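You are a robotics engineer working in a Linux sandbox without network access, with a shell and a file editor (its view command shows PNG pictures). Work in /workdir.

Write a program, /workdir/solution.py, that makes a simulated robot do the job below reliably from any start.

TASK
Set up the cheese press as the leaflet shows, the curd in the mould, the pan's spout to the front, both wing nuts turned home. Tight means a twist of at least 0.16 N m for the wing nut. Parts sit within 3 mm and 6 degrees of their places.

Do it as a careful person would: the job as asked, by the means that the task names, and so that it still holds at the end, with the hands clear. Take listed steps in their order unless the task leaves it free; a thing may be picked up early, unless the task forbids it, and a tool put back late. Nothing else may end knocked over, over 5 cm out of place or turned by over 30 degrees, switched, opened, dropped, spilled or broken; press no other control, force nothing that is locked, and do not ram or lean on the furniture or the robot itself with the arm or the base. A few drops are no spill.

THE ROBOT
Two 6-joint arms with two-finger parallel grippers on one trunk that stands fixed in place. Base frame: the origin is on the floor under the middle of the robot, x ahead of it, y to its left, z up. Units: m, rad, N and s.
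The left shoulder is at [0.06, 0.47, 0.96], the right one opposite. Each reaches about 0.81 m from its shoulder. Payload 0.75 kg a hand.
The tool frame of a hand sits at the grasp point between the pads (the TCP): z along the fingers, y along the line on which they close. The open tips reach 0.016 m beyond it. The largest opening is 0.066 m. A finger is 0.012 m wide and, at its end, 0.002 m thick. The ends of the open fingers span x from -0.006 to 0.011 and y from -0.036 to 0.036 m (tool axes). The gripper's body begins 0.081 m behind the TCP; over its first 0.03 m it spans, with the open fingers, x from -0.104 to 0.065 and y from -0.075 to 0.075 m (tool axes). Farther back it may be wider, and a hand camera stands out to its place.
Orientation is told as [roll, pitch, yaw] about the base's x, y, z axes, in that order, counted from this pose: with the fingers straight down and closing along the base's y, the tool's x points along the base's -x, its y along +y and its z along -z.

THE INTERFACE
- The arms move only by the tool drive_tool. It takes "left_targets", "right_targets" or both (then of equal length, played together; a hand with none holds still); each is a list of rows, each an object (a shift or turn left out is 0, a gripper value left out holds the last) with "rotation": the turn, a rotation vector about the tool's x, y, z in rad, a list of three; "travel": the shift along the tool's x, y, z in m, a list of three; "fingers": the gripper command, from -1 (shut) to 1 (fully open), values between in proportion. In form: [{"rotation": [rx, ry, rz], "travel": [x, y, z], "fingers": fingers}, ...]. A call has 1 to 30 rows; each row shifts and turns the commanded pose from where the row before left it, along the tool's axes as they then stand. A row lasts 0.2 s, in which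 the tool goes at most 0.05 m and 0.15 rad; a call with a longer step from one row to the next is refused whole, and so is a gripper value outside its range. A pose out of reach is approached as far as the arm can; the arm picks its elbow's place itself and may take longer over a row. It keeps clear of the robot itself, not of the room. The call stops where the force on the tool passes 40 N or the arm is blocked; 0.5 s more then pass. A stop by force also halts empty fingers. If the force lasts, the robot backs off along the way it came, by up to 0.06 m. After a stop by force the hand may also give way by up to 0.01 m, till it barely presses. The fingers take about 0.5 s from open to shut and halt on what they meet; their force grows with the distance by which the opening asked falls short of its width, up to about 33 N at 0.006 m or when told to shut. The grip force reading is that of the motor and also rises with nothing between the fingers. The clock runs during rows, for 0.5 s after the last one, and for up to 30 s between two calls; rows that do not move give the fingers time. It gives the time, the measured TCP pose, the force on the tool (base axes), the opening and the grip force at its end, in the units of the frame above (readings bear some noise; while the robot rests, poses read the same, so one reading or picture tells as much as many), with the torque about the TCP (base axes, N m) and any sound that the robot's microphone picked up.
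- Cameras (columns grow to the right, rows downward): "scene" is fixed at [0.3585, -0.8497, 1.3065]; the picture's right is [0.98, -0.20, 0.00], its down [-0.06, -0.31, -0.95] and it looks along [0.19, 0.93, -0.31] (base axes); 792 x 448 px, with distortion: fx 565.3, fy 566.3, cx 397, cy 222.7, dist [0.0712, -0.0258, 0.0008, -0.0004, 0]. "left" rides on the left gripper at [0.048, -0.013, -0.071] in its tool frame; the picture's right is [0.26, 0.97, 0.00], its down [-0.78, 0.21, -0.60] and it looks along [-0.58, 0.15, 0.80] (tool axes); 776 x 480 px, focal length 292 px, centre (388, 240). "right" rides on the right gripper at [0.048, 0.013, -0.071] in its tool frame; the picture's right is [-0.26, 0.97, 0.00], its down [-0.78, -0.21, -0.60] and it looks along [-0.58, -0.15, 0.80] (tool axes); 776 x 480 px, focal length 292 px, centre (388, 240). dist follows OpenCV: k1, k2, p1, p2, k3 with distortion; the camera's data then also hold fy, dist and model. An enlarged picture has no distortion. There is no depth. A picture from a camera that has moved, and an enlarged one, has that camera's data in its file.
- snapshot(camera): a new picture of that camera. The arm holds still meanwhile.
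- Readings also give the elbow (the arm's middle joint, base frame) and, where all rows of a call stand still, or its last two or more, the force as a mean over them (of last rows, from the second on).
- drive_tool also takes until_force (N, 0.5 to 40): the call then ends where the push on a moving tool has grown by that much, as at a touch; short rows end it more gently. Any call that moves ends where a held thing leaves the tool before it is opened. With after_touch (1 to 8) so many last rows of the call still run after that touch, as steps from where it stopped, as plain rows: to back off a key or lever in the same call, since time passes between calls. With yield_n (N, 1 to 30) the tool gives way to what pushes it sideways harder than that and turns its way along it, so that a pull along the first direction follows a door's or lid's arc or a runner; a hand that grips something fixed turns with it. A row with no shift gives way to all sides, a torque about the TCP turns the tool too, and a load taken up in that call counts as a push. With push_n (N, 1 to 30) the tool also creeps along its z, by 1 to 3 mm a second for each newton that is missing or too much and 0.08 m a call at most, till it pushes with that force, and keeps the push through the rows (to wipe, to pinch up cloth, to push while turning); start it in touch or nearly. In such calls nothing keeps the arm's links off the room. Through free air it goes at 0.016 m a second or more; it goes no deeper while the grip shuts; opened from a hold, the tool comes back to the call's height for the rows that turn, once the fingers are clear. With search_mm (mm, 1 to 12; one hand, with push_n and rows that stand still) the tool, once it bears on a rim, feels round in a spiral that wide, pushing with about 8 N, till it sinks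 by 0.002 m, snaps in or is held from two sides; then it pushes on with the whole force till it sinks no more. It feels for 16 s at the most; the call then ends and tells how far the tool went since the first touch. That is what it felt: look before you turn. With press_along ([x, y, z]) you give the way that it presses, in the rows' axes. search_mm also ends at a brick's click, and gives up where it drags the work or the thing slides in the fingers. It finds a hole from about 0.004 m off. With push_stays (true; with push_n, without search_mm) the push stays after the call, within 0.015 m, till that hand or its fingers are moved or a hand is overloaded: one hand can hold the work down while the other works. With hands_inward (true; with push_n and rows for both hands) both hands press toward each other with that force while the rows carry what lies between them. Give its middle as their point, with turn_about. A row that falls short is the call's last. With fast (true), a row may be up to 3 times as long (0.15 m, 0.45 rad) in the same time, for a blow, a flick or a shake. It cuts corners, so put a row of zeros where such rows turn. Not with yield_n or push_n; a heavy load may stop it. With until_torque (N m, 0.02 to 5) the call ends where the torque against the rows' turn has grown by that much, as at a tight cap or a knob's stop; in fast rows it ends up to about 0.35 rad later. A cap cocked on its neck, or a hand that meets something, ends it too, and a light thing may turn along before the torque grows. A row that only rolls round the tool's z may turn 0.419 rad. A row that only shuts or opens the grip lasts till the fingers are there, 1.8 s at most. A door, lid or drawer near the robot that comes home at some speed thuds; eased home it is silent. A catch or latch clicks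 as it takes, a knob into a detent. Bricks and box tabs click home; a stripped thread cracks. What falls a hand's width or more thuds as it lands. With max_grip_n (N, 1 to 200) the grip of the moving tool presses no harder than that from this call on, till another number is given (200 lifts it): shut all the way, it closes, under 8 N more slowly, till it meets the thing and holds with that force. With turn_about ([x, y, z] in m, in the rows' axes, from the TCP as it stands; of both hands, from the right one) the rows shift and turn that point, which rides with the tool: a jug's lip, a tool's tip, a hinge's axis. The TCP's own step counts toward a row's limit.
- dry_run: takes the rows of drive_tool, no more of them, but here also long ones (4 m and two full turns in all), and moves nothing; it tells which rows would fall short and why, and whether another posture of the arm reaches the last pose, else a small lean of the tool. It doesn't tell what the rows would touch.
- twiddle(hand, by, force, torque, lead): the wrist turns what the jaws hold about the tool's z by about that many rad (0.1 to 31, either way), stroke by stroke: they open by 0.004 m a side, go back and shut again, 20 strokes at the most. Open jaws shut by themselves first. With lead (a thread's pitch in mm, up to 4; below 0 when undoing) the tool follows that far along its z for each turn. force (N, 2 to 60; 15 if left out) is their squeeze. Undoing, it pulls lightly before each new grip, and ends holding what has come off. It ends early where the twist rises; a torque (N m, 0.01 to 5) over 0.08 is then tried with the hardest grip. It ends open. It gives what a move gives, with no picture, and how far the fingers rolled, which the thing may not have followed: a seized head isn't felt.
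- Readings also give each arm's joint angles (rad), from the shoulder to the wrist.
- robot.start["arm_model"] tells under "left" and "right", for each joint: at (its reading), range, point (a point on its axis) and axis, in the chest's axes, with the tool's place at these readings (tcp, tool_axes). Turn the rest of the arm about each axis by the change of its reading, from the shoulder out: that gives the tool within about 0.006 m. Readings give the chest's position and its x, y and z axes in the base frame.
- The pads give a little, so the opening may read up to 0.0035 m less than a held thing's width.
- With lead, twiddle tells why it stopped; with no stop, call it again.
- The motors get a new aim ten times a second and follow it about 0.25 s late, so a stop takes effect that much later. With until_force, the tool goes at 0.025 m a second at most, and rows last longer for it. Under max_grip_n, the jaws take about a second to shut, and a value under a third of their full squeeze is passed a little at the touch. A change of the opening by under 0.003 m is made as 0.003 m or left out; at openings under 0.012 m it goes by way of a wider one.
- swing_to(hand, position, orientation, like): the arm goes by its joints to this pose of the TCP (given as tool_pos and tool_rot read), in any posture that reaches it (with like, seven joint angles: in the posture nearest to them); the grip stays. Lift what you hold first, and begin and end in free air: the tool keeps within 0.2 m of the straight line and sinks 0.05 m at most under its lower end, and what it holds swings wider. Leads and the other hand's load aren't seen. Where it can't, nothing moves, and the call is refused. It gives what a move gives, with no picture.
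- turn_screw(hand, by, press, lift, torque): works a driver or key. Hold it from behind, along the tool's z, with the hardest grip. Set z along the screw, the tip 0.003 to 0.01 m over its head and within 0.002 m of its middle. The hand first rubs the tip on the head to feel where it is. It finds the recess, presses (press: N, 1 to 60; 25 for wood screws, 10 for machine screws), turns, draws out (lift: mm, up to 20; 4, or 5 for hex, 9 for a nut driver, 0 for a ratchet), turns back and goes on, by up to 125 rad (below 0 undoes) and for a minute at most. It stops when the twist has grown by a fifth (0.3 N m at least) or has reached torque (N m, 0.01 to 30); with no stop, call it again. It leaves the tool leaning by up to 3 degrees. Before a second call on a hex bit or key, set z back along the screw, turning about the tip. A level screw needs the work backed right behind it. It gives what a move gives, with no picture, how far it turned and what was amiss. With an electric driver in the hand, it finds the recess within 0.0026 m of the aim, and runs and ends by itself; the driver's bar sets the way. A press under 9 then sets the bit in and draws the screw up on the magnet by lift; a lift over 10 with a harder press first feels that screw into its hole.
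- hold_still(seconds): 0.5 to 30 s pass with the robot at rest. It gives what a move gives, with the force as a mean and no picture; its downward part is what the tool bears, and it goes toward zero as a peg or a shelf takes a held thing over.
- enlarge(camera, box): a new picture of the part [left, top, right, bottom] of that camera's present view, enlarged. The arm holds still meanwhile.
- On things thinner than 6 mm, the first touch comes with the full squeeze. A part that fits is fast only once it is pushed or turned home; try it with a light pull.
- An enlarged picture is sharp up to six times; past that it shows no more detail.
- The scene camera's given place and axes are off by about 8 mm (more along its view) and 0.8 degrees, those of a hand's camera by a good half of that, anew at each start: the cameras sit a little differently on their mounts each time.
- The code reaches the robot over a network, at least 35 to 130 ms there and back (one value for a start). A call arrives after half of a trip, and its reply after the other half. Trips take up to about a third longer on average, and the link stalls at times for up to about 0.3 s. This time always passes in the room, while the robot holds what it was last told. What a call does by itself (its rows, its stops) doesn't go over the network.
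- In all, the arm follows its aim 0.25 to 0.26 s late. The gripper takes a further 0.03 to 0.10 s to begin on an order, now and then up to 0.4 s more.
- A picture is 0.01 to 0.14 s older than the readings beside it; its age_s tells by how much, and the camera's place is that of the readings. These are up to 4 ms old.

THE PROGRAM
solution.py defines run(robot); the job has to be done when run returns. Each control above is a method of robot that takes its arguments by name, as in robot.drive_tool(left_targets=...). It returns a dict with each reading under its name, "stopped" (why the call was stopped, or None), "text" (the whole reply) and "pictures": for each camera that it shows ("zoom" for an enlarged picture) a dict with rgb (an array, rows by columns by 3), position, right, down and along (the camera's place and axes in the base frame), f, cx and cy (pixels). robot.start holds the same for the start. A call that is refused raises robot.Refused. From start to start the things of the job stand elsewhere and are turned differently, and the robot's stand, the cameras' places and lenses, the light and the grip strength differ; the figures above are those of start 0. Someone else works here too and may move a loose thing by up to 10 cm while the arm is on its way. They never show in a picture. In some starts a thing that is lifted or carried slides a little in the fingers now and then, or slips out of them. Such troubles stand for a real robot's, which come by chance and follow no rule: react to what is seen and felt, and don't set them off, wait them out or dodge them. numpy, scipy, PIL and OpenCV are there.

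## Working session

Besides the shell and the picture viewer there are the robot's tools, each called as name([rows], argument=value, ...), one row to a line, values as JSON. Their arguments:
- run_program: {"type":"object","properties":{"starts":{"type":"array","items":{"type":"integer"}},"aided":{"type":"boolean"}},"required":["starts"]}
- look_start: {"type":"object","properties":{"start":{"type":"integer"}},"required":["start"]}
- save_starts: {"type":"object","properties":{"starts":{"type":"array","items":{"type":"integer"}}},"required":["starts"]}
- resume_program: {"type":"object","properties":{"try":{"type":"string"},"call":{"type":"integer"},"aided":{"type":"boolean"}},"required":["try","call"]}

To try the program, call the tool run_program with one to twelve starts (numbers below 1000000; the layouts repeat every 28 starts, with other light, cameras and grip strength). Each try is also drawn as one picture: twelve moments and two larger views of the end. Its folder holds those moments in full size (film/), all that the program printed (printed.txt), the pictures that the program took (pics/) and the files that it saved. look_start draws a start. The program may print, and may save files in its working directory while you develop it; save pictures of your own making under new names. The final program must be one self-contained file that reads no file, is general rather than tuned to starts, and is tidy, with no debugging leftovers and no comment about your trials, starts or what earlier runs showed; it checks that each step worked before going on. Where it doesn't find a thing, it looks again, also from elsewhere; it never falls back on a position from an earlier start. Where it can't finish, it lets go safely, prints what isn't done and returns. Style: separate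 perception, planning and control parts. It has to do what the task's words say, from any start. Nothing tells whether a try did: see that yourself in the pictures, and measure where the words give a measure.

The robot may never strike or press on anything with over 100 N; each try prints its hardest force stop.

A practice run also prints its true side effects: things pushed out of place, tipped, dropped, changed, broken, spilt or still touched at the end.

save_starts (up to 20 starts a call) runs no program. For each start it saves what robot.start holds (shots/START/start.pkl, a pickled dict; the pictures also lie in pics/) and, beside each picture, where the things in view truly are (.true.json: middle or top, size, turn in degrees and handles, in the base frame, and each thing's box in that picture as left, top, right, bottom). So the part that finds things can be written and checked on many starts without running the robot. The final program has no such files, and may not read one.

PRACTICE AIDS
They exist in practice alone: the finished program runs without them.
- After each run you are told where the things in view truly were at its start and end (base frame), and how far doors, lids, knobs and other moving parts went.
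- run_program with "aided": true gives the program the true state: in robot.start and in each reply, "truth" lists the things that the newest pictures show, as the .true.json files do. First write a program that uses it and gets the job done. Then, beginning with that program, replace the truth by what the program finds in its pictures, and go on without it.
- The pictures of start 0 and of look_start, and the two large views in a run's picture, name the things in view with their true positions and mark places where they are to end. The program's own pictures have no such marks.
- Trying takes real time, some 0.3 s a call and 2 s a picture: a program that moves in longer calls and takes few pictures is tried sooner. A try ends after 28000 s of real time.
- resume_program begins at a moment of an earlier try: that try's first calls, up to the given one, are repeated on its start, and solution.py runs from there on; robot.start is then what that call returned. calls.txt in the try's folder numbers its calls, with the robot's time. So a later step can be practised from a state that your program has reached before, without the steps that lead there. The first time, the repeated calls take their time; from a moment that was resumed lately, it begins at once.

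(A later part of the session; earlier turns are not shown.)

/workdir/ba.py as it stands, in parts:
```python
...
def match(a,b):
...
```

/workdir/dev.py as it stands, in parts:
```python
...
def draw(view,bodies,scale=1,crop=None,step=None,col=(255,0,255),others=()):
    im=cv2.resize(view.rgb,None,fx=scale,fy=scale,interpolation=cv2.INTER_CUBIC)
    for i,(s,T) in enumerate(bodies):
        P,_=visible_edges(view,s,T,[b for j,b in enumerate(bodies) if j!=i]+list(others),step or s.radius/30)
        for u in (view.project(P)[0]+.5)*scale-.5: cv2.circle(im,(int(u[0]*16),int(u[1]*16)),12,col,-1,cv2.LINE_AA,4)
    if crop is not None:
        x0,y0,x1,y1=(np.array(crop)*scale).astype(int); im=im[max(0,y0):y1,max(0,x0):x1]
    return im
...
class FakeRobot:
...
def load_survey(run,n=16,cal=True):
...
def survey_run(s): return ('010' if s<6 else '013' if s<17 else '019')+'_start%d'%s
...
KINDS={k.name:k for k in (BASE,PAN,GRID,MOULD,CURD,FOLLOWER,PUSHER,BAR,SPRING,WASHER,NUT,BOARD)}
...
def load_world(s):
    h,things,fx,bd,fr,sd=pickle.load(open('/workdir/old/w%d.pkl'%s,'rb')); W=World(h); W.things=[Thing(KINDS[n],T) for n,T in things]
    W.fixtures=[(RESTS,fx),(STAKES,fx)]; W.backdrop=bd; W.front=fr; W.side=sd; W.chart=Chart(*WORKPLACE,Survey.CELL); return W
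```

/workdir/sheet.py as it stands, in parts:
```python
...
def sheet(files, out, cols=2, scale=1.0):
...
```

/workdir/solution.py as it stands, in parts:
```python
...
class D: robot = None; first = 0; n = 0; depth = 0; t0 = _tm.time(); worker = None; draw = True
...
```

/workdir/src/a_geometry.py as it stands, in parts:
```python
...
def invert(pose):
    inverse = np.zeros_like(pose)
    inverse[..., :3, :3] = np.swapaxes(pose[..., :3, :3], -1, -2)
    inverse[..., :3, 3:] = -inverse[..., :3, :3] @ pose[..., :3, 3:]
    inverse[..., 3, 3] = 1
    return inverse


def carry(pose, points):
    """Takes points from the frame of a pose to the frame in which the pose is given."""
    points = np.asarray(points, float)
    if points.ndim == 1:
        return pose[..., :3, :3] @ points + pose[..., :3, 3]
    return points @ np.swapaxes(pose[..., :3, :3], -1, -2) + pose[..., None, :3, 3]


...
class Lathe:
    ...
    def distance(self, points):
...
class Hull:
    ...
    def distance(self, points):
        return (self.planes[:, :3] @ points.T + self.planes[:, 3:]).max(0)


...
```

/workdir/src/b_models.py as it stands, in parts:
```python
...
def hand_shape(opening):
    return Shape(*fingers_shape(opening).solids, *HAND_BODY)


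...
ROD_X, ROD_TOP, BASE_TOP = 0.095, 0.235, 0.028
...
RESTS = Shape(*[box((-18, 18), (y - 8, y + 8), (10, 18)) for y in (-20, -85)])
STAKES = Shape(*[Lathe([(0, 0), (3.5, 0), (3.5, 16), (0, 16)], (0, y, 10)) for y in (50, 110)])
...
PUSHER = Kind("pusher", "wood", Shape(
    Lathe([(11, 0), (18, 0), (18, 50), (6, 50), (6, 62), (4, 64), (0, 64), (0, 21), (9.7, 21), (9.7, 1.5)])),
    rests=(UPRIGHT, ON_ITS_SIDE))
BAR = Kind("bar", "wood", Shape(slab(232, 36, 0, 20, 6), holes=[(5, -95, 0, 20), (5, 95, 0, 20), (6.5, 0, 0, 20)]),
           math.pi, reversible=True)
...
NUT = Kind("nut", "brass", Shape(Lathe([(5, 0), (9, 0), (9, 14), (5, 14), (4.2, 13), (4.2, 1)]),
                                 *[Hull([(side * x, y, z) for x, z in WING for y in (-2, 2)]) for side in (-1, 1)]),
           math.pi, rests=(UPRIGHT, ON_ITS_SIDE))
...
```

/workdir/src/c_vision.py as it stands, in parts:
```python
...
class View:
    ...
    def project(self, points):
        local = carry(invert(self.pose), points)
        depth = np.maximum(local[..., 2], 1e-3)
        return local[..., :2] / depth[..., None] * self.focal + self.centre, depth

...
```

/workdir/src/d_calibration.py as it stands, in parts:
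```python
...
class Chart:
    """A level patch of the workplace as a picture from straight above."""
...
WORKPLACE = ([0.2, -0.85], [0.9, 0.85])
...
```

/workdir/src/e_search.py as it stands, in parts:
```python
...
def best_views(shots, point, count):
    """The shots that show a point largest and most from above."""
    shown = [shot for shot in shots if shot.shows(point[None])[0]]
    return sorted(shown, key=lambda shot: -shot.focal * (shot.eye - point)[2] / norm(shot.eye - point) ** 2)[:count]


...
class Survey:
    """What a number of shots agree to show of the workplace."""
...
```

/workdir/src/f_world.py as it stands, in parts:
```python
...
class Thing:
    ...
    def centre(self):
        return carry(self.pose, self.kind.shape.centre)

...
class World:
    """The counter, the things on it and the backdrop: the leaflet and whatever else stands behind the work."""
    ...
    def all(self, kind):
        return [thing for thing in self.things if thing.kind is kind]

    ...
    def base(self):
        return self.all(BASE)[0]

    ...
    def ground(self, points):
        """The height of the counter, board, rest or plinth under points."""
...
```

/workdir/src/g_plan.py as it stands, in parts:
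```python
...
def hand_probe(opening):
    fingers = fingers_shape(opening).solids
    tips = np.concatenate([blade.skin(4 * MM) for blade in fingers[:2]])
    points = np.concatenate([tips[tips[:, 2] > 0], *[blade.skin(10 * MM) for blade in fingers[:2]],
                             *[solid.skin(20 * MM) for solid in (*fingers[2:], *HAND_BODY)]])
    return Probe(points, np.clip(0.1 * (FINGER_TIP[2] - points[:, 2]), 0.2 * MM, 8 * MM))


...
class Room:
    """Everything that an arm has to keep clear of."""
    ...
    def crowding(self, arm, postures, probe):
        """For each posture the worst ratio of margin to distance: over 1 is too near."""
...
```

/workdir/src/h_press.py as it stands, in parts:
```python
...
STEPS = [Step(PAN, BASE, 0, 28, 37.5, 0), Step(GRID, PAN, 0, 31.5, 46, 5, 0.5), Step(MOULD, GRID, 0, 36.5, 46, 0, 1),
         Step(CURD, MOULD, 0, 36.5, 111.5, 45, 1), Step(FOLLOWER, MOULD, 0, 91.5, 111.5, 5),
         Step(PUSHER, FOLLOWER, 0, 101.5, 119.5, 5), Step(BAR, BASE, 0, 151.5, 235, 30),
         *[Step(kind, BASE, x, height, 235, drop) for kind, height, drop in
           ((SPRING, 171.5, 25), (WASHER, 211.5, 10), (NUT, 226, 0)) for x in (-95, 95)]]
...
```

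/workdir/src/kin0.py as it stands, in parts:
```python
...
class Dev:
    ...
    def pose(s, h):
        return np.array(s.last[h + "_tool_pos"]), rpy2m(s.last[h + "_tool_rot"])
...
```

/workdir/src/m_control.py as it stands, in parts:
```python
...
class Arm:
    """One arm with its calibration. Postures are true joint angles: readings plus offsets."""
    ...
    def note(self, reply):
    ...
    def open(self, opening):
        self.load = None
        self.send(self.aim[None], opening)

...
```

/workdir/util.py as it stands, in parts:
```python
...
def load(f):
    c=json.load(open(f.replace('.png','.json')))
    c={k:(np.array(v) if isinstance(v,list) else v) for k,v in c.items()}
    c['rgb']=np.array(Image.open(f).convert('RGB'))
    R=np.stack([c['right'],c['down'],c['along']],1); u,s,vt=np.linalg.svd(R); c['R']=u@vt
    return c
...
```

```bash
cd /workdir && python3 lg.py 021_start5 59 70 -a; python3 lg.py 021_start9 169 180 -a;  python3 lg.py 021_start9 330 | grep -v '^  f' | head -70
```

```text
  f19 t pan .44 -0.5 0.1 0.4 | -0 -0 -0
#59 t122 r212 fit step1:grid
#59 t122 r215 plan_transfer -> [<left lean 0 az -28 at [550 354 924] c0.3> <left lean 0 az -201 at [417 130 945] c0.9 FINAL>] 2s
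#59 t122 r215 take grid[550 354 941] t0 <left lean 0 az -28 at [550 354 924] c0.3>
  f20 t grid .63 0.3 0.2 0.0 | -0 -0 1
  f21 t grid .58 -0.0 -0.3 0.1 | 0 0 -0
#66 t137 r228 settle 3 [0.17 -0.25 -0.41]
#67 t138 r228 shut -> 0.7 F [11.8 -0.9 -0.2]
#69 t141 r231 !! take Lost the grid was lost from sight
#69 t141 r231 find_again grid[550 354 941] t0
  f53 t pan .42 -0.9 0.2 -0.6 | -1 0 0
#169 t292 r441 fit step1:grid
#169 t292 r442 plan_transfer -> [<left lean 10 az 38 at [501 379 926] c0.0> <left lean 10 az -100 at [417 135 949] c0.2 FINAL>] 1s
#169 t292 r442 take grid[501 379 943] t0 <left lean 10 az 38 at [501 379 926] c0.0>
  f54 t grid .66 0.6 -0.3 -0.7 | -0 0 1
  f55 t grid .61 -0.0 -0.2 -0.2 | -0 0 0
#175 t302 r451 settle 2 [-0.27 -0.04 -0.64]
#176 t302 r452 shut -> 1.5 F [12.5 -3.7 1.5]
#178 t305 r454 !! take Lost the grid was lost from sight
#178 t305 r454 find_again grid[501 379 942] t0
#341 t561 r826 fit step2:mould
#341 t561 r826 take mould[360 374 964] t0 <left lean 9 az -30 at [360 374 927] c0.0>
#351 t572 r840 insert step2:mould <left lean 9 az -55 at [416 136 953] c0.9 FINAL>
#357 t585 r864 !! insert Stopped the left arm was stopped: stopped in row 6 (left hand): the force on the tool passed its limit at 40 N (the read
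#357 t585 r864 fit step2:mould
#357 t585 r864 insert step2:mould <left lean 9 az -100 at [416 136 953] c0.0 FINAL>
#373 t601 r893 !! insert Trouble the mould does not sit right
#373 t601 r893 fit step2:mould
#373 t601 r893 take mould[417 136 993] t0 <left lean 10 az -40 at [417 136 956] c0.0>
#381 t609 r904 insert step2:mould <left lean 9 az -40 at [417 136 953] c0.0 FINAL>
#396 t624 r932 fit step3:curd
#396 t624 r938 take curd[345 489 953] t0 <left lean 19 az 0 at [345 489 926] c0.0>
#406 t642 r973 insert step3:curd <left lean 19 az -55 at [417 134 989] c0.1 FINAL>
#421 t662 r1019 fit step4:follower
#421 t662 r1019 take follower[296 622 939] t0 <left lean 10 az 30 at [296 622 925] c0.0>
#429 t675 r1038 !! take Stopped the left arm was stopped: stopped in row 5 (left hand): the held thing left the tool; the commanded pose is now th
#430 t676 r1039 find_again follower[297 621 939] t0
#438 t684 r1054 look_round 
#473 t739 r1135 !! find_again Trouble the follower is nowhere to be seen
#473 t739 r1135 find_again follower[297 621 939] t0
#479 t749 r1152 look_round 
#514 t806 r1229 !! find_again Trouble the follower is nowhere to be seen
#514 t806 r1229 find_again follower[297 621 939] t0
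#520 t816 r1243 look_round 
#555 t871 r1316 !! find_again Trouble the follower is nowhere to be seen
#555 t871 r1316 find_again follower[297 621 939] t0
#561 t881 r1330 look_round 
#596 t936 r1407 !! find_again Trouble the follower is nowhere to be seen
#596 t936 r1407 find_again follower[297 621 939] t0
#602 t946 r1422 look_round 
#637 t1001 r1503 !! find_again Trouble the follower is nowhere to be seen
#637 t1001 r1503 find_again follower[297 621 939] t0
#643 t1012 r1518 look_round 
#678 t1066 r1603 !! find_again Trouble the follower is nowhere to be seen
#678 t1066 r1603 find_again follower[297 621 939] t0
#684 t1077 r1617 look_round 
#719 t1132 r1703 !! find_again Trouble the follower is nowhere to be seen
#719 t1132 r1703 Traceback (most recent call last):
#719 t1132 r1703 end
```

```bash
cd /workdir && cat sheet.py | head -20; cat > cl.py <<'E'
"""cl.py RUN a b: calls"""
import sys,pickle,numpy as np
np.set_printoptions(precision=1,suppress=True,linewidth=200)
L=pickle.load(open('/workdir/runs/%s/log.pkl'%sys.argv[1],'rb')); a,b=map(int,sys.argv[2:4])
import re
first=int(re.match(r'#(\d+)',open('/workdir/runs/%s/log.txt'%sys.argv[1]).readline())[1]); first=first-2 if first>8 else 0
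for e in L:
    if a<=e['n']+first<=b:
        kw=e['kw']; s='left' if 'left_targets' in kw or kw.get('hand')=='left' or kw.get('camera')=='left' else 'right'
        rows=kw.get(s+'_targets',[])
        print(e['n']+first,e['name'][:5],s[0],len(rows),{k:v for k,v in kw.items() if not k.endswith('targets') and k not in('camera','box','hand','like','position','orientation')},rows[0].get('fingers','') if rows else '',*([ 't%.1f'%e['time_s'],np.array(e[s+'_tool_pos'])*1e3,'w%.1f'%(e[s+'_width']*1e3),'g',e[s+'_finger_force'],'F',e[s+'_force'],'M',e[s+'_moment']] if s+'_width' in e else []),e.get('stopped') or '', e.get('sound') or '')
E
python3 cl.py 021_start5 62 69; python3 cl.py 021_start9 424 431; ls runs/021_start9/pics | sed -n '1,5p'; ls runs/021_start9/film
```

```text
import sys
from PIL import Image, ImageDraw
def sheet(files, out, cols=2, scale=1.0):
    ims=[Image.open(f).convert('RGB') if isinstance(f,str) else Image.fromarray(f) for f in files]
    w=int(max(i.size[0] for i in ims)*scale); h=int(max(i.size[1] for i in ims)*scale)
    W=Image.new('RGB',(cols*w,((len(ims)+cols-1)//cols)*h))
    for i,im in enumerate(ims):
        im=im.resize((int(im.size[0]*scale),int(im.size[1]*scale)),Image.LANCZOS)
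        if isinstance(files[i],str): ImageDraw.Draw(im).text((3,3),files[i].split('/')[-1],fill=(255,255,0))
        W.paste(im,((i%cols)*w,(i//cols)*h))
    W.save(out)
if __name__=='__main__':
    sheet(sys.argv[4:], sys.argv[1], int(sys.argv[2]), float(sys.argv[3]))
62 drive l 5 {}  t133.5 [578.1 391.  968.7] w17.8 g 0.1 F [16.2, -3.7, 3.1] M [0.02, 0.18, -0.04]  
63 enlar l 0 {}   
64 drive l 5 {}  t135.3 [578.1 391.7 949.5] w17.8 g 0.1 F [0.5, -1.2, 2.9] M [-0.06, 0.28, 0.0]  
65 drive l 2 {}  t136.3 [580.  390.2 952.7] w17.8 g 0.1 F [2.1, -0.9, -1.0] M [0.13, 0.19, 0.01]  
66 drive l 2 {}  t137.3 [579.3 390.9 950.8] w17.8 g 0.2 F [11.6, -2.0, -0.3] M [-0.09, -0.02, -0.01]  
67 drive l 1 {'max_grip_n': 200} -1.0 t138.2 [579.3 391.2 951. ] w0.7 g 33.1 F [11.8, -0.9, -0.2] M [-0.1, -0.05, -0.01]  
68 drive l 1 {} -0.4545454545454546 t139.2 [578.5 391.3 950.3] w17.8 g 0.1 F [9.8, -0.5, -0.3] M [-0.06, 0.03, 0.0]  
69 drive l 6 {}  t141.0 [579.2 391.5 995. ] w17.8 g 0.1 F [-14.2, 2.6, -3.6] M [-0.12, -0.25, -0.03]  
424 enlar l 0 {}   
425 drive l 5 {}  t670.3 [313.3 617.9 980.7] w33.0 g 0.1 F [0.5, 0.5, 4.6] M [-0.06, 0.21, -0.04]  
426 enlar l 0 {}   
427 drive l 5 {}  t671.9 [315.2 620.5 962.9] w33.0 g 0.1 F [1.4, 2.0, 4.1] M [-0.05, 0.17, -0.02]  
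428 drive l 1 {'max_grip_n': 200} -1.0 t672.9 [315.9 621.1 962.8] w16.7 g 23.0 F [3.2, 1.8, 6.0] M [-0.09, 0.23, -0.03]  
429 drive l 5 {}  t674.8 [316.4 620.1 992.2] w0.0 g 18.5 F [-1.4, -0.8, -0.4] M [0.11, 0.01, -0.02] stopped in row 5 (left hand): the held thing left the tool; the commanded pose is now the measured one 
430 drive l 1 {} -0.030303030303030276 t675.8 [316.3 619.9 992.2] w32.1 g 0.1 F [-0.6, -0.4, -1.4] M [0.18, -0.13, 0.03]  
431 swing l 0 {}  t676.6 [316.3 619.9 992.3] w32.1 g 0.1 F [-0.6, -0.2, -1.8] M [0.15, -0.1, 0.02]  
000_left.json
000_left.png
000_right.json
000_right.png
000_scene.json
00_0s.png
01_40s.png
02_120s.png
03_160s.png
04_209s.png
05_262s.png
06_363s.png
07_457s.png
08_564s.png
09_705s.png
10_975s.png
11_1132s.png
```

```bash
cd /workdir && ls runs/021_start9/pics | grep -v json | tr '\n' ' ' | cut -c1-100; echo; ls runs/021_start9/*.jpg | wc -l; grep -n 'follower' runs/021_start9/log.txt | grep fit | head -5 | cut -c1-120; ls runs/021_start9/pics/*.png | sed -n '1,400p' | awk -F/ '{print $NF}' | tr '\n' ' ' | cut -c1-50; tail -3 runs/021_start9/calls.txt; sed -n '427,440p' runs/021_start9/calls.txt | cut -c1-200
```

```text
000_left.png 000_right.png 000_scene.png 008_zoom.png 014_left.png 022_left.png 026_left.png 034_lef

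128
284:#421 t662 r1019  checkpoint 420 fit  step4:follower
285:#421 t662 r1019  fit  step4:follower
288:#424 t669 r1028    fit127 thing follower v1 sup 0.75 d [ 1.27 -1.61  0.48] [-0.3  0.2 -0. ]
289:#426 t670 r1032    fit128 thing follower v1 sup 0.74 d [-0.06  0.21  0.04] [-0.   0.1 -0. ]
000_left.png 000_right.png 000_scene.png 008_zoom.
717 1128.0 s drive_tool
718 1128.0 s snapshot
719 1131.6 s drive_tool
427 671.9 s drive_tool
428 672.9 s drive_tool
429 674.8 s drive_tool
430 675.8 s drive_tool
431 676.6 s swing_to
432 678.5 s drive_tool
433 679.5 s drive_tool
434 679.5 s enlarge
435 682.2 s drive_tool
436 682.2 s enlarge
437 684.5 s drive_tool
438 684.5 s enlarge
439 687.9 s drive_tool
440 691.0 s drive_tool
```

```bash
cd /workdir/runs/021_start9 && ls pics | grep png | awk -F_ '$1>=420 && $1<=445' | tr '\n' ' '; python3 ../../sheet.py /tmp/a.jpg 3 0.6 fit127.jpg fit128.jpg $(ls pics/*.png | awk -F'[/_]' '$2>=428 && $2<=470' | head -4); cd ../021_start5;  python3 ../../sheet.py /tmp/b.jpg 2 0.8 fit020.jpg fit021.jpg ../021_start3/fit026.jpg ../021_start3/fit027.jpg
```

```text
420_zoom.png 422_zoom.png 427_zoom.png 429_zoom.png 433_zoom.png 437_zoom.png 439_zoom.png 444_zoom.png 
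```

View /tmp/a.jpg

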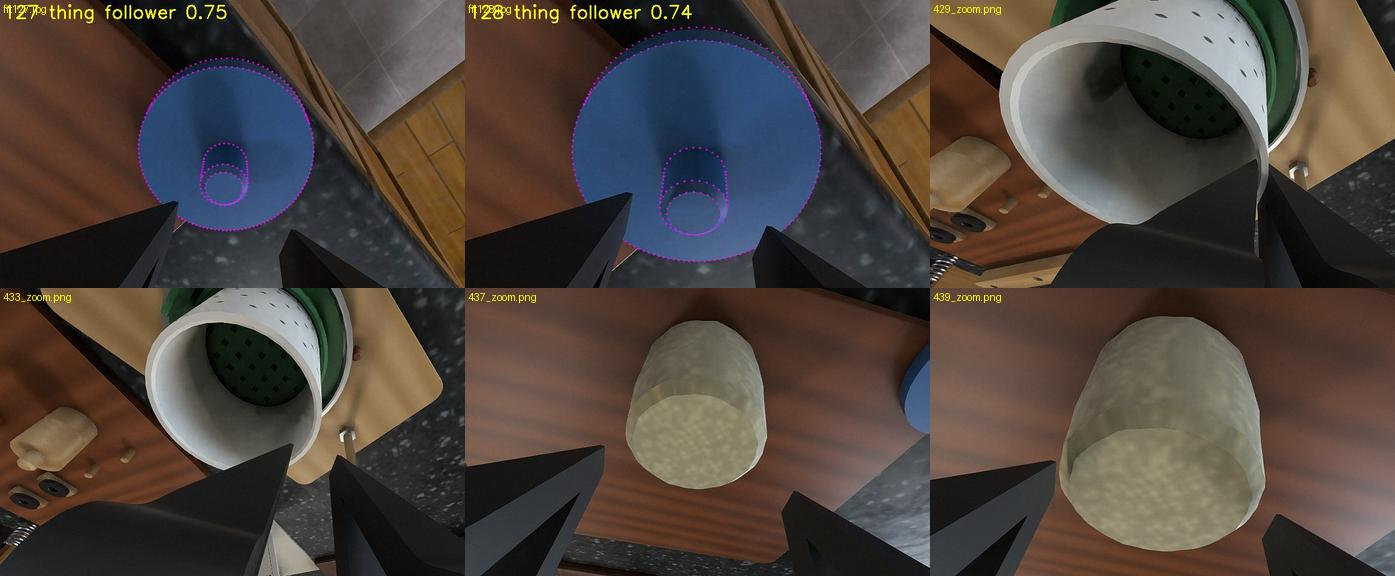

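View /tmp/b.jpg

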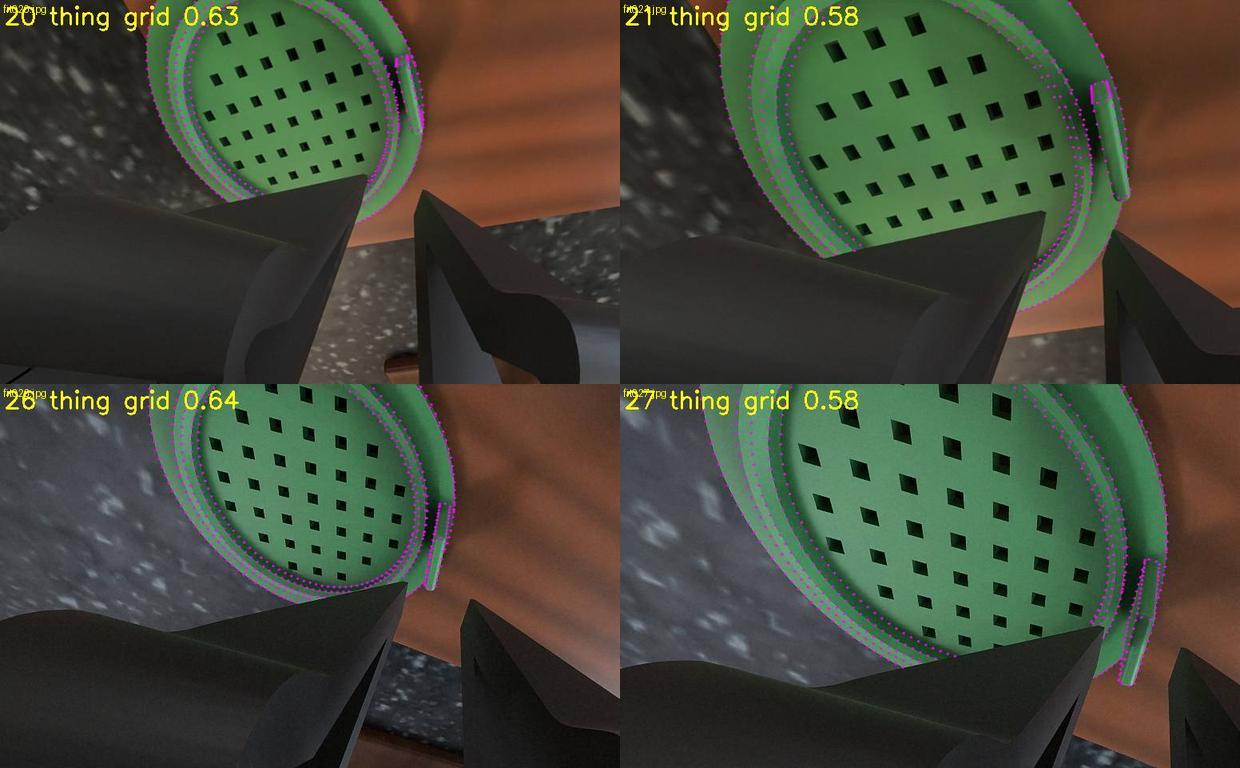

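```bash
cd /workdir && grep plan_transfer runs/021_start9/log.txt | head -12 | sed 's/lean /l/g; s/ at / /g; s/  */ /g; s/left/L/g; s/plan_transfer//' | cut -c1-330; python3 cl.py 021_start9 352 359; python3 lg.py 021_start9 351 373 -a | grep -v press | cut -c1-100 | tail -14
```

```text
#48 t130 r207  -> [<L l40 az 82 [493. 578. 925.] c0.1> <L l40 az -70 [417. 136. 945.] c0.5 FINAL>] 1s
#57 t142 r223  -> [<L l39 az -65 [649. 236. 916.] c0.0> <L l40 az -66 [649. 236. 916.] c0.0> <L l40 az -70 [417. 136. 945.] c0.5 FINAL>] 3s
#67 t160 r244  -> [<L l40 az -64 [646. 238. 915.] c0.0> <L l40 az -70 [417. 136. 945.] c0.5 FINAL>] 0s
#75 t167 r255  -> [<L l39 az -55 [672. 264. 916.] c0.0> <L l40 az -55 [672. 264. 916.] c0.0> <L l40 az -70 [417. 136. 945.] c0.5 FINAL>] 2s
#85 t179 r271  -> [<L l40 az -54 [671. 266. 915.] c0.0> <L l40 az -70 [417. 136. 945.] c0.5 FINAL>] 0s
#93 t188 r287  -> [<L l39 az 53 [475. 553. 926.] c0.0> <L l39 az 52 [475. 553. 926.] c0.0> <L l40 az -70 [417. 136. 945.] c0.5 FINAL>] 5s
#102 t205 r310  -> [<L l40 az 54 [475. 551. 925.] c0.0> <L l40 az -70 [417. 136. 945.] c0.5 FINAL>] 1s
#111 t215 r323  -> [<L l39 az -52 [689. 196. 916.] c0.2> <L l50 az -67 [689. 196. 916.] c0.1> <L l50 az -85 [417. 136. 945.] c0.1 FINAL>] 1s
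#120 t228 r341  -> [<L l40 az -53 [687. 197. 915.] c0.2> <L l40 az -70 [417. 136. 945.] c0.5 FINAL>] 0s
#130 t238 r358  -> [<L l39 az 47 [494. 548. 926.] c0.0> <L l40 az 47 [494. 548. 926.] c0.0> <L l40 az -70 [417. 136. 945.] c0.5 FINAL>] 5s
#137 t253 r380  -> [<L l39 az 38 [493. 545. 925.] c0.0> <L l40 az -70 [417. 136. 945.] c0.5 FINAL>] 1s
#145 t263 r395  -> [<L l39 az -69 [417. 136. 945.] c0.6 FINAL>] 0s
352 drive l 10 {}  t575.2 [ 438.5  171.3 1069. ] w3.2 g 22.8 F [-9.4, 7.1, -5.6] M [-0.12, -0.14, -0.01]  
353 enlar l 0 {}   
354 drive l 16 {'fast': True}  t581.3 [ 386.2   93.8 1087.6] w2.9 g 23.2 F [-2.8, 4.9, 22.9] M [-0.26, 0.9, -0.5]  
355 enlar l 0 {}   
356 drive l 2 {}  t583.0 [ 385.6   95.9 1087.2] w2.9 g 23.0 F [-10.0, 12.8, 17.7] M [-0.43, 1.18, -0.36]  
357 drive l 6 {}  t584.7 [ 386.8   94.4 1089.3] w2.9 g 23.0 F [-4.9, 4.3, -4.2] M [-0.04, -0.07, 0.01] stopped in row 6 (left hand): the force on the tool passed its limit at 40 N (the readings are from after the stop); the commanded pose is now the measured one 
358 swing l 0 {}  t585.9 [ 386.6   94.8 1089.4] w2.9 g 23.3 F [-1.1, 1.9, -1.7] M [-0.03, 0.1, -0.04]  
359 drive l 9 {'fast': True}  t588.3 [ 354.1  123.3 1090.9] w2.9 g 22.6 F [-2.8, 2.6, -0.5] M [-0.09, -0.15, 0.05]  
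#357 t585 r864 insert step2:mould <left lean 9 az -100 at [416 136 953] c0.0 FINAL>
  f93 l mould .56 0.0 -0.1 0.0 | 0 0 -0
  f95 t grid .66 -0.1 0.1 0.2 | -0 0 0
  f96 l mould .53 -0.1 0.0 0.0 | -0 -0 0
  f98 t grid .61 0.1 -0.0 -0.1 | -0 0 0
#366 t595 r882 settle 3 [-0.04 0.47 0.09]
  f99 l mould .55 0.1 -0.1 -0.0 | 0 0 -0
  f101 t grid .59 0.1 0.1 0.0 | -0 0 0
  f102 l mould .53 -0.0 0.1 -0.0 | -0 -0 0
  f103 t mould .56 0.3 0.5 3.2 | -0 0 0
#373 t601 r893 !! insert Trouble the mould does not sit right
#373 t601 r893 fit step2:mould
#373 t601 r893 plan_transfer -> [<left lean 10 az -40 at [417 136 956] c0.0> <left lean 10 az -40 at
#373 t601 r893 take mould[417 136 993] t0 <left lean 10 az -40 at [417 136 956] c0.0>
```

```bash
cd /workdir && python3 cl.py 021_start3 333 343;  python3 lg.py 021_start3 332 343 -a; cd runs/021_start3; python3 ../../sheet.py /tmp/a.jpg 3 0.6 fit109.jpg fit113.jpg fit116.jpg fit126.jpg fit131.jpg fit132.jpg
```

```text
333 drive r 2 {}  t579.1 [ 392.6  -48.2 1175.4] w35.2 g 33.3 F [-8.7, -8.3, -8.4] M [0.13, -0.12, -0.13]  
334 drive r 2 {}  t580.0 [ 392.9  -46.8 1175.2] w35.2 g 33.5 F [-9.0, -7.3, -8.1] M [0.18, -0.1, -0.14]  
335 enlar r 0 {}   
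336 drive r 2 {}  t581.2 [ 390.6  -45.7 1175. ] w35.2 g 33.5 F [-9.2, -5.4, -6.7] M [0.01, -0.21, -0.18]  
337 enlar r 0 {}   
338 drive r 6 {}  t583.2 [ 391.   -45.4 1166.5] w35.2 g 33.2 F [10.0, 8.0, 4.9] M [-0.14, 0.04, 0.09]  
339 enlar r 0 {}   
340 drive r 11 {}  t586.1 [ 388.8  -47.4 1138. ] w35.2 g 33.0 F [6.6, 4.0, 14.3] M [-0.17, 0.06, 0.16]  
341 drive r 1 {} 0.5151515151515151 t587.0 [ 387.3  -47.9 1124.7] w50.2 g 0.0 F [1.7, 0.7, 3.2] M [0.21, -0.08, -0.15]  
342 drive r 6 {}  t588.8 [ 389.   -83.6 1152.5] w50.2 g 0.1 F [8.9, 6.6, 3.6] M [-0.01, -0.13, -0.16]  
343 enlar r 0 {}   
  f125 l bar .66 -0.1 -0.3 0.2 | 0 0 0
  f126 p press .35 -0.4 1.5 2.1 | -0 0 -0
#334 t580 r914 settle 2 [0.39 -0.06 -0.07]
  f127 l bar .68 0.4 -0.3 -0.7 | 0 0 0
  f128 p press .50 -1.9 -0.1 0.1 | 0 -0 1
#336 t581 r916 settle 1 [-0.53 0.26 -0.16]
  f129 l bar .72 -0.0 0.1 -0.0 | -0 -0 -0
  f130 p press .62 -0.3 1.0 0.9 | -0 0 -0
  f131 l bar .72 -0.0 0.0 -0.0 | -0 -0 -0
  f132 t bar .27 -3.7 -0.1 1.3 | -0 -1 0
#343 t589 r933 !! insert Lost the bar was lost from sight
#343 t589 r933 find_again bar[390 -14 1081] t3
```

View /tmp/a.jpg

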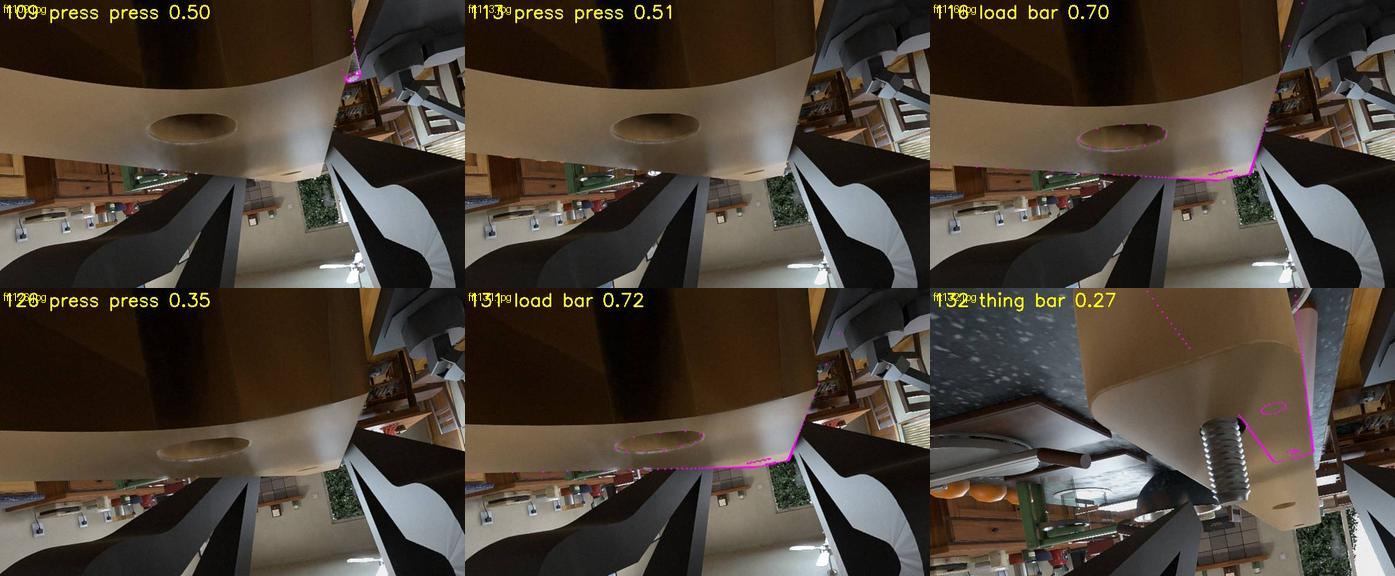

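```bash
cd /workdir && cat >> dev.py <<'E'
class Replay:
    """state of a run at a call: arms at the logged readings, world of the last checkpoint"""
    def __init__(s,run,call):
        s.log=pickle.load(open(f'/workdir/runs/{run}/log.pkl','rb')); start=int(run.split('start')[-1])
        n=max(k for k in (int(f.split('_')[-1][:-4]) for f in glob.glob(f'/workdir/runs/{run}/state_*.pkl')) if k<=call)
        d=pickle.load(open(f'/workdir/runs/{run}/state_{n}.pkl','rb')); rb=FakeRobot(start); s.arms=[Arm(rb,k) for k in ('right','left')]
        for a,(o,m) in zip(s.arms,d['cal']): a.offsets,a.mount=o,m
        W=s.world=World(d['h']); W.things=[Thing(KINDS[n],T) for n,T in d['things']]; W.fixtures=[(RESTS,d['fx']),(STAKES,d['fx'])]; W.front,W.side=d['front'],d['side']
        W.chart=Chart(*WORKPLACE,Survey.CELL); sh=W.chart.spots.shape[:2]; f=np.unpackbits(d['bd'])[:sh[0]*sh[1]].reshape(sh)
        W.backdrop=(distance_transform_edt(1-f)-distance_transform_edt(f))*W.chart.cell; W.seated={STEPS[i]:W.things[j] for i,j in d['seated']}
        first=int(open(f'/workdir/runs/{run}/log.txt').readline()[1:].split()[0]); s.first=first-2 if first>8 else 0
        s.at(call)
    def at(s,call):
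        for e in s.log:
            if e['n']+s.first<=call and 'left_tool_pos' in e:
                for a in s.arms: a.note(e)
E
cat > t33.py <<'E'
exec(open('dev.py').read())
for run,calls,i in (('021_start3',(338,340,341),0),('021_start9',(352,354,356,357),1)):
  for c in calls:
    R=Replay(run,c); a=R.arms[i]; W=R.world
    P=carry(invert(a.tool)@W.base.pose,[(x,0,z) for x in (-ROD_X,ROD_X) for z in np.arange(.03,.236,.005)])
    H=hand_shape(a.opening); D=np.array([s.distance(P) for s in H.solids])-.0038; k=np.unravel_index(D.argmin(),D.shape)
    print(run,c,'min %.1f'%(D.min()*1e3),k,P[k[1]]*1e3,'crowd',Room(W,[]).crowding(a,a.q,hand_probe(round(a.opening,3))), 'rodtops',P[[41,83]].ravel()*1e3,len(hand_probe(.03).points))
E
python3 t33.py
```

```text
021_start3 338 min 25.9 (np.int64(2), np.int64(83)) [ 56.55  -1.6  -36.23] crowd 0.3428571428571428 rodtops [-58.74   3.06 114.72  56.55  -1.6  -36.23] 790
021_start3 340 min 14.8 (np.int64(6), np.int64(83)) [ 30.07  -3.88 -53.4 ] crowd 0.4595484028640739 rodtops [-77.34   2.   103.22  30.07  -3.88 -53.4 ] 790
021_start3 341 min 13.4 (np.int64(6), np.int64(82)) [ 24.81  -5.11 -57.12] crowd 0.42826821575100016 rodtops [-91.44  -0.79  93.18  20.78  -5.26 -60.07] 790
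021_start9 352 min 19.9 (np.int64(5), np.int64(41)) [-71.41  46.66 -77.27] crowd 0.3858013670750141 rodtops [ -71.41   46.66  -77.27  -23.91 -137.18  -84.17] 790
021_start9 354 min 3.6 (np.int64(4), np.int64(83)) [  9.72 -53.23 -73.64] crowd 0.6660566016303339 rodtops [-33.95 131.44 -64.21   9.72 -53.23 -73.64] 790
021_start9 356 min 3.7 (np.int64(4), np.int64(83)) [  9.91 -53.15 -73.53] crowd 0.6677721990509783 rodtops [-37.55 130.53 -63.16   9.91 -53.15 -73.53] 790
021_start9 357 min 4.4 (np.int64(4), np.int64(83)) [  9.63 -53.02 -72.84] crowd 0.6419130090596329 rodtops [-36.54 130.86 -60.39   9.63 -53.02 -72.84] 790
```

```bash
cd /workdir && cat > t34.py <<'E'
exec(open('dev.py').read())
ims=[]
for s,kind,xy in ((10,NUT,(.35,-.37)),(13,NUT,(.45,-.37)),(14,PUSHER,(.7,-.19)),(23,BAR,(.31,-.35))):
    W=load_world(s); arms,shots,h=load_survey(survey_run(s)); t=min(W.all(kind),key=lambda t:norm(t.centre[:2]-xy))
    print(s,t.centre-[0,0,h],t.pose[:3,:3].ravel(),W.ground(t.centre)-h)
    for v in best_views(shots,t.centre,2):
        u=v.project(t.centre)[0]; r=45 if kind is NUT else 110; x0=np.clip(u[0]-r,0,776-2*r); y0=np.clip(u[1]-r,0,480-2*r)
        ims.append(cv2.resize(draw(v,[t.body],4,(x0,y0,x0+2*r,y0+2*r)),(340,340)))
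sheet(ims,'/tmp/a.jpg',4,1)
E
python3 t34.py
```

```text
10 [ 0.35 -0.37  0.01] [ 0.08 -0.03 -1.   -0.98 -0.17 -0.07 -0.16  0.99 -0.04] [0.]
13 [ 0.45 -0.37  0.01] [ 0.25 -0.02 -0.97 -0.94 -0.23 -0.23 -0.22  0.97 -0.08] [0.]
14 [ 0.7  -0.19  0.02] [-0.93 -0.    0.36  0.36 -0.01  0.93  0.    1.    0.01] [0.]
23 [ 0.31 -0.35  0.01] [-0.05 -0.93 -0.37  1.   -0.05 -0.02 -0.   -0.37  0.93] [0.]
```

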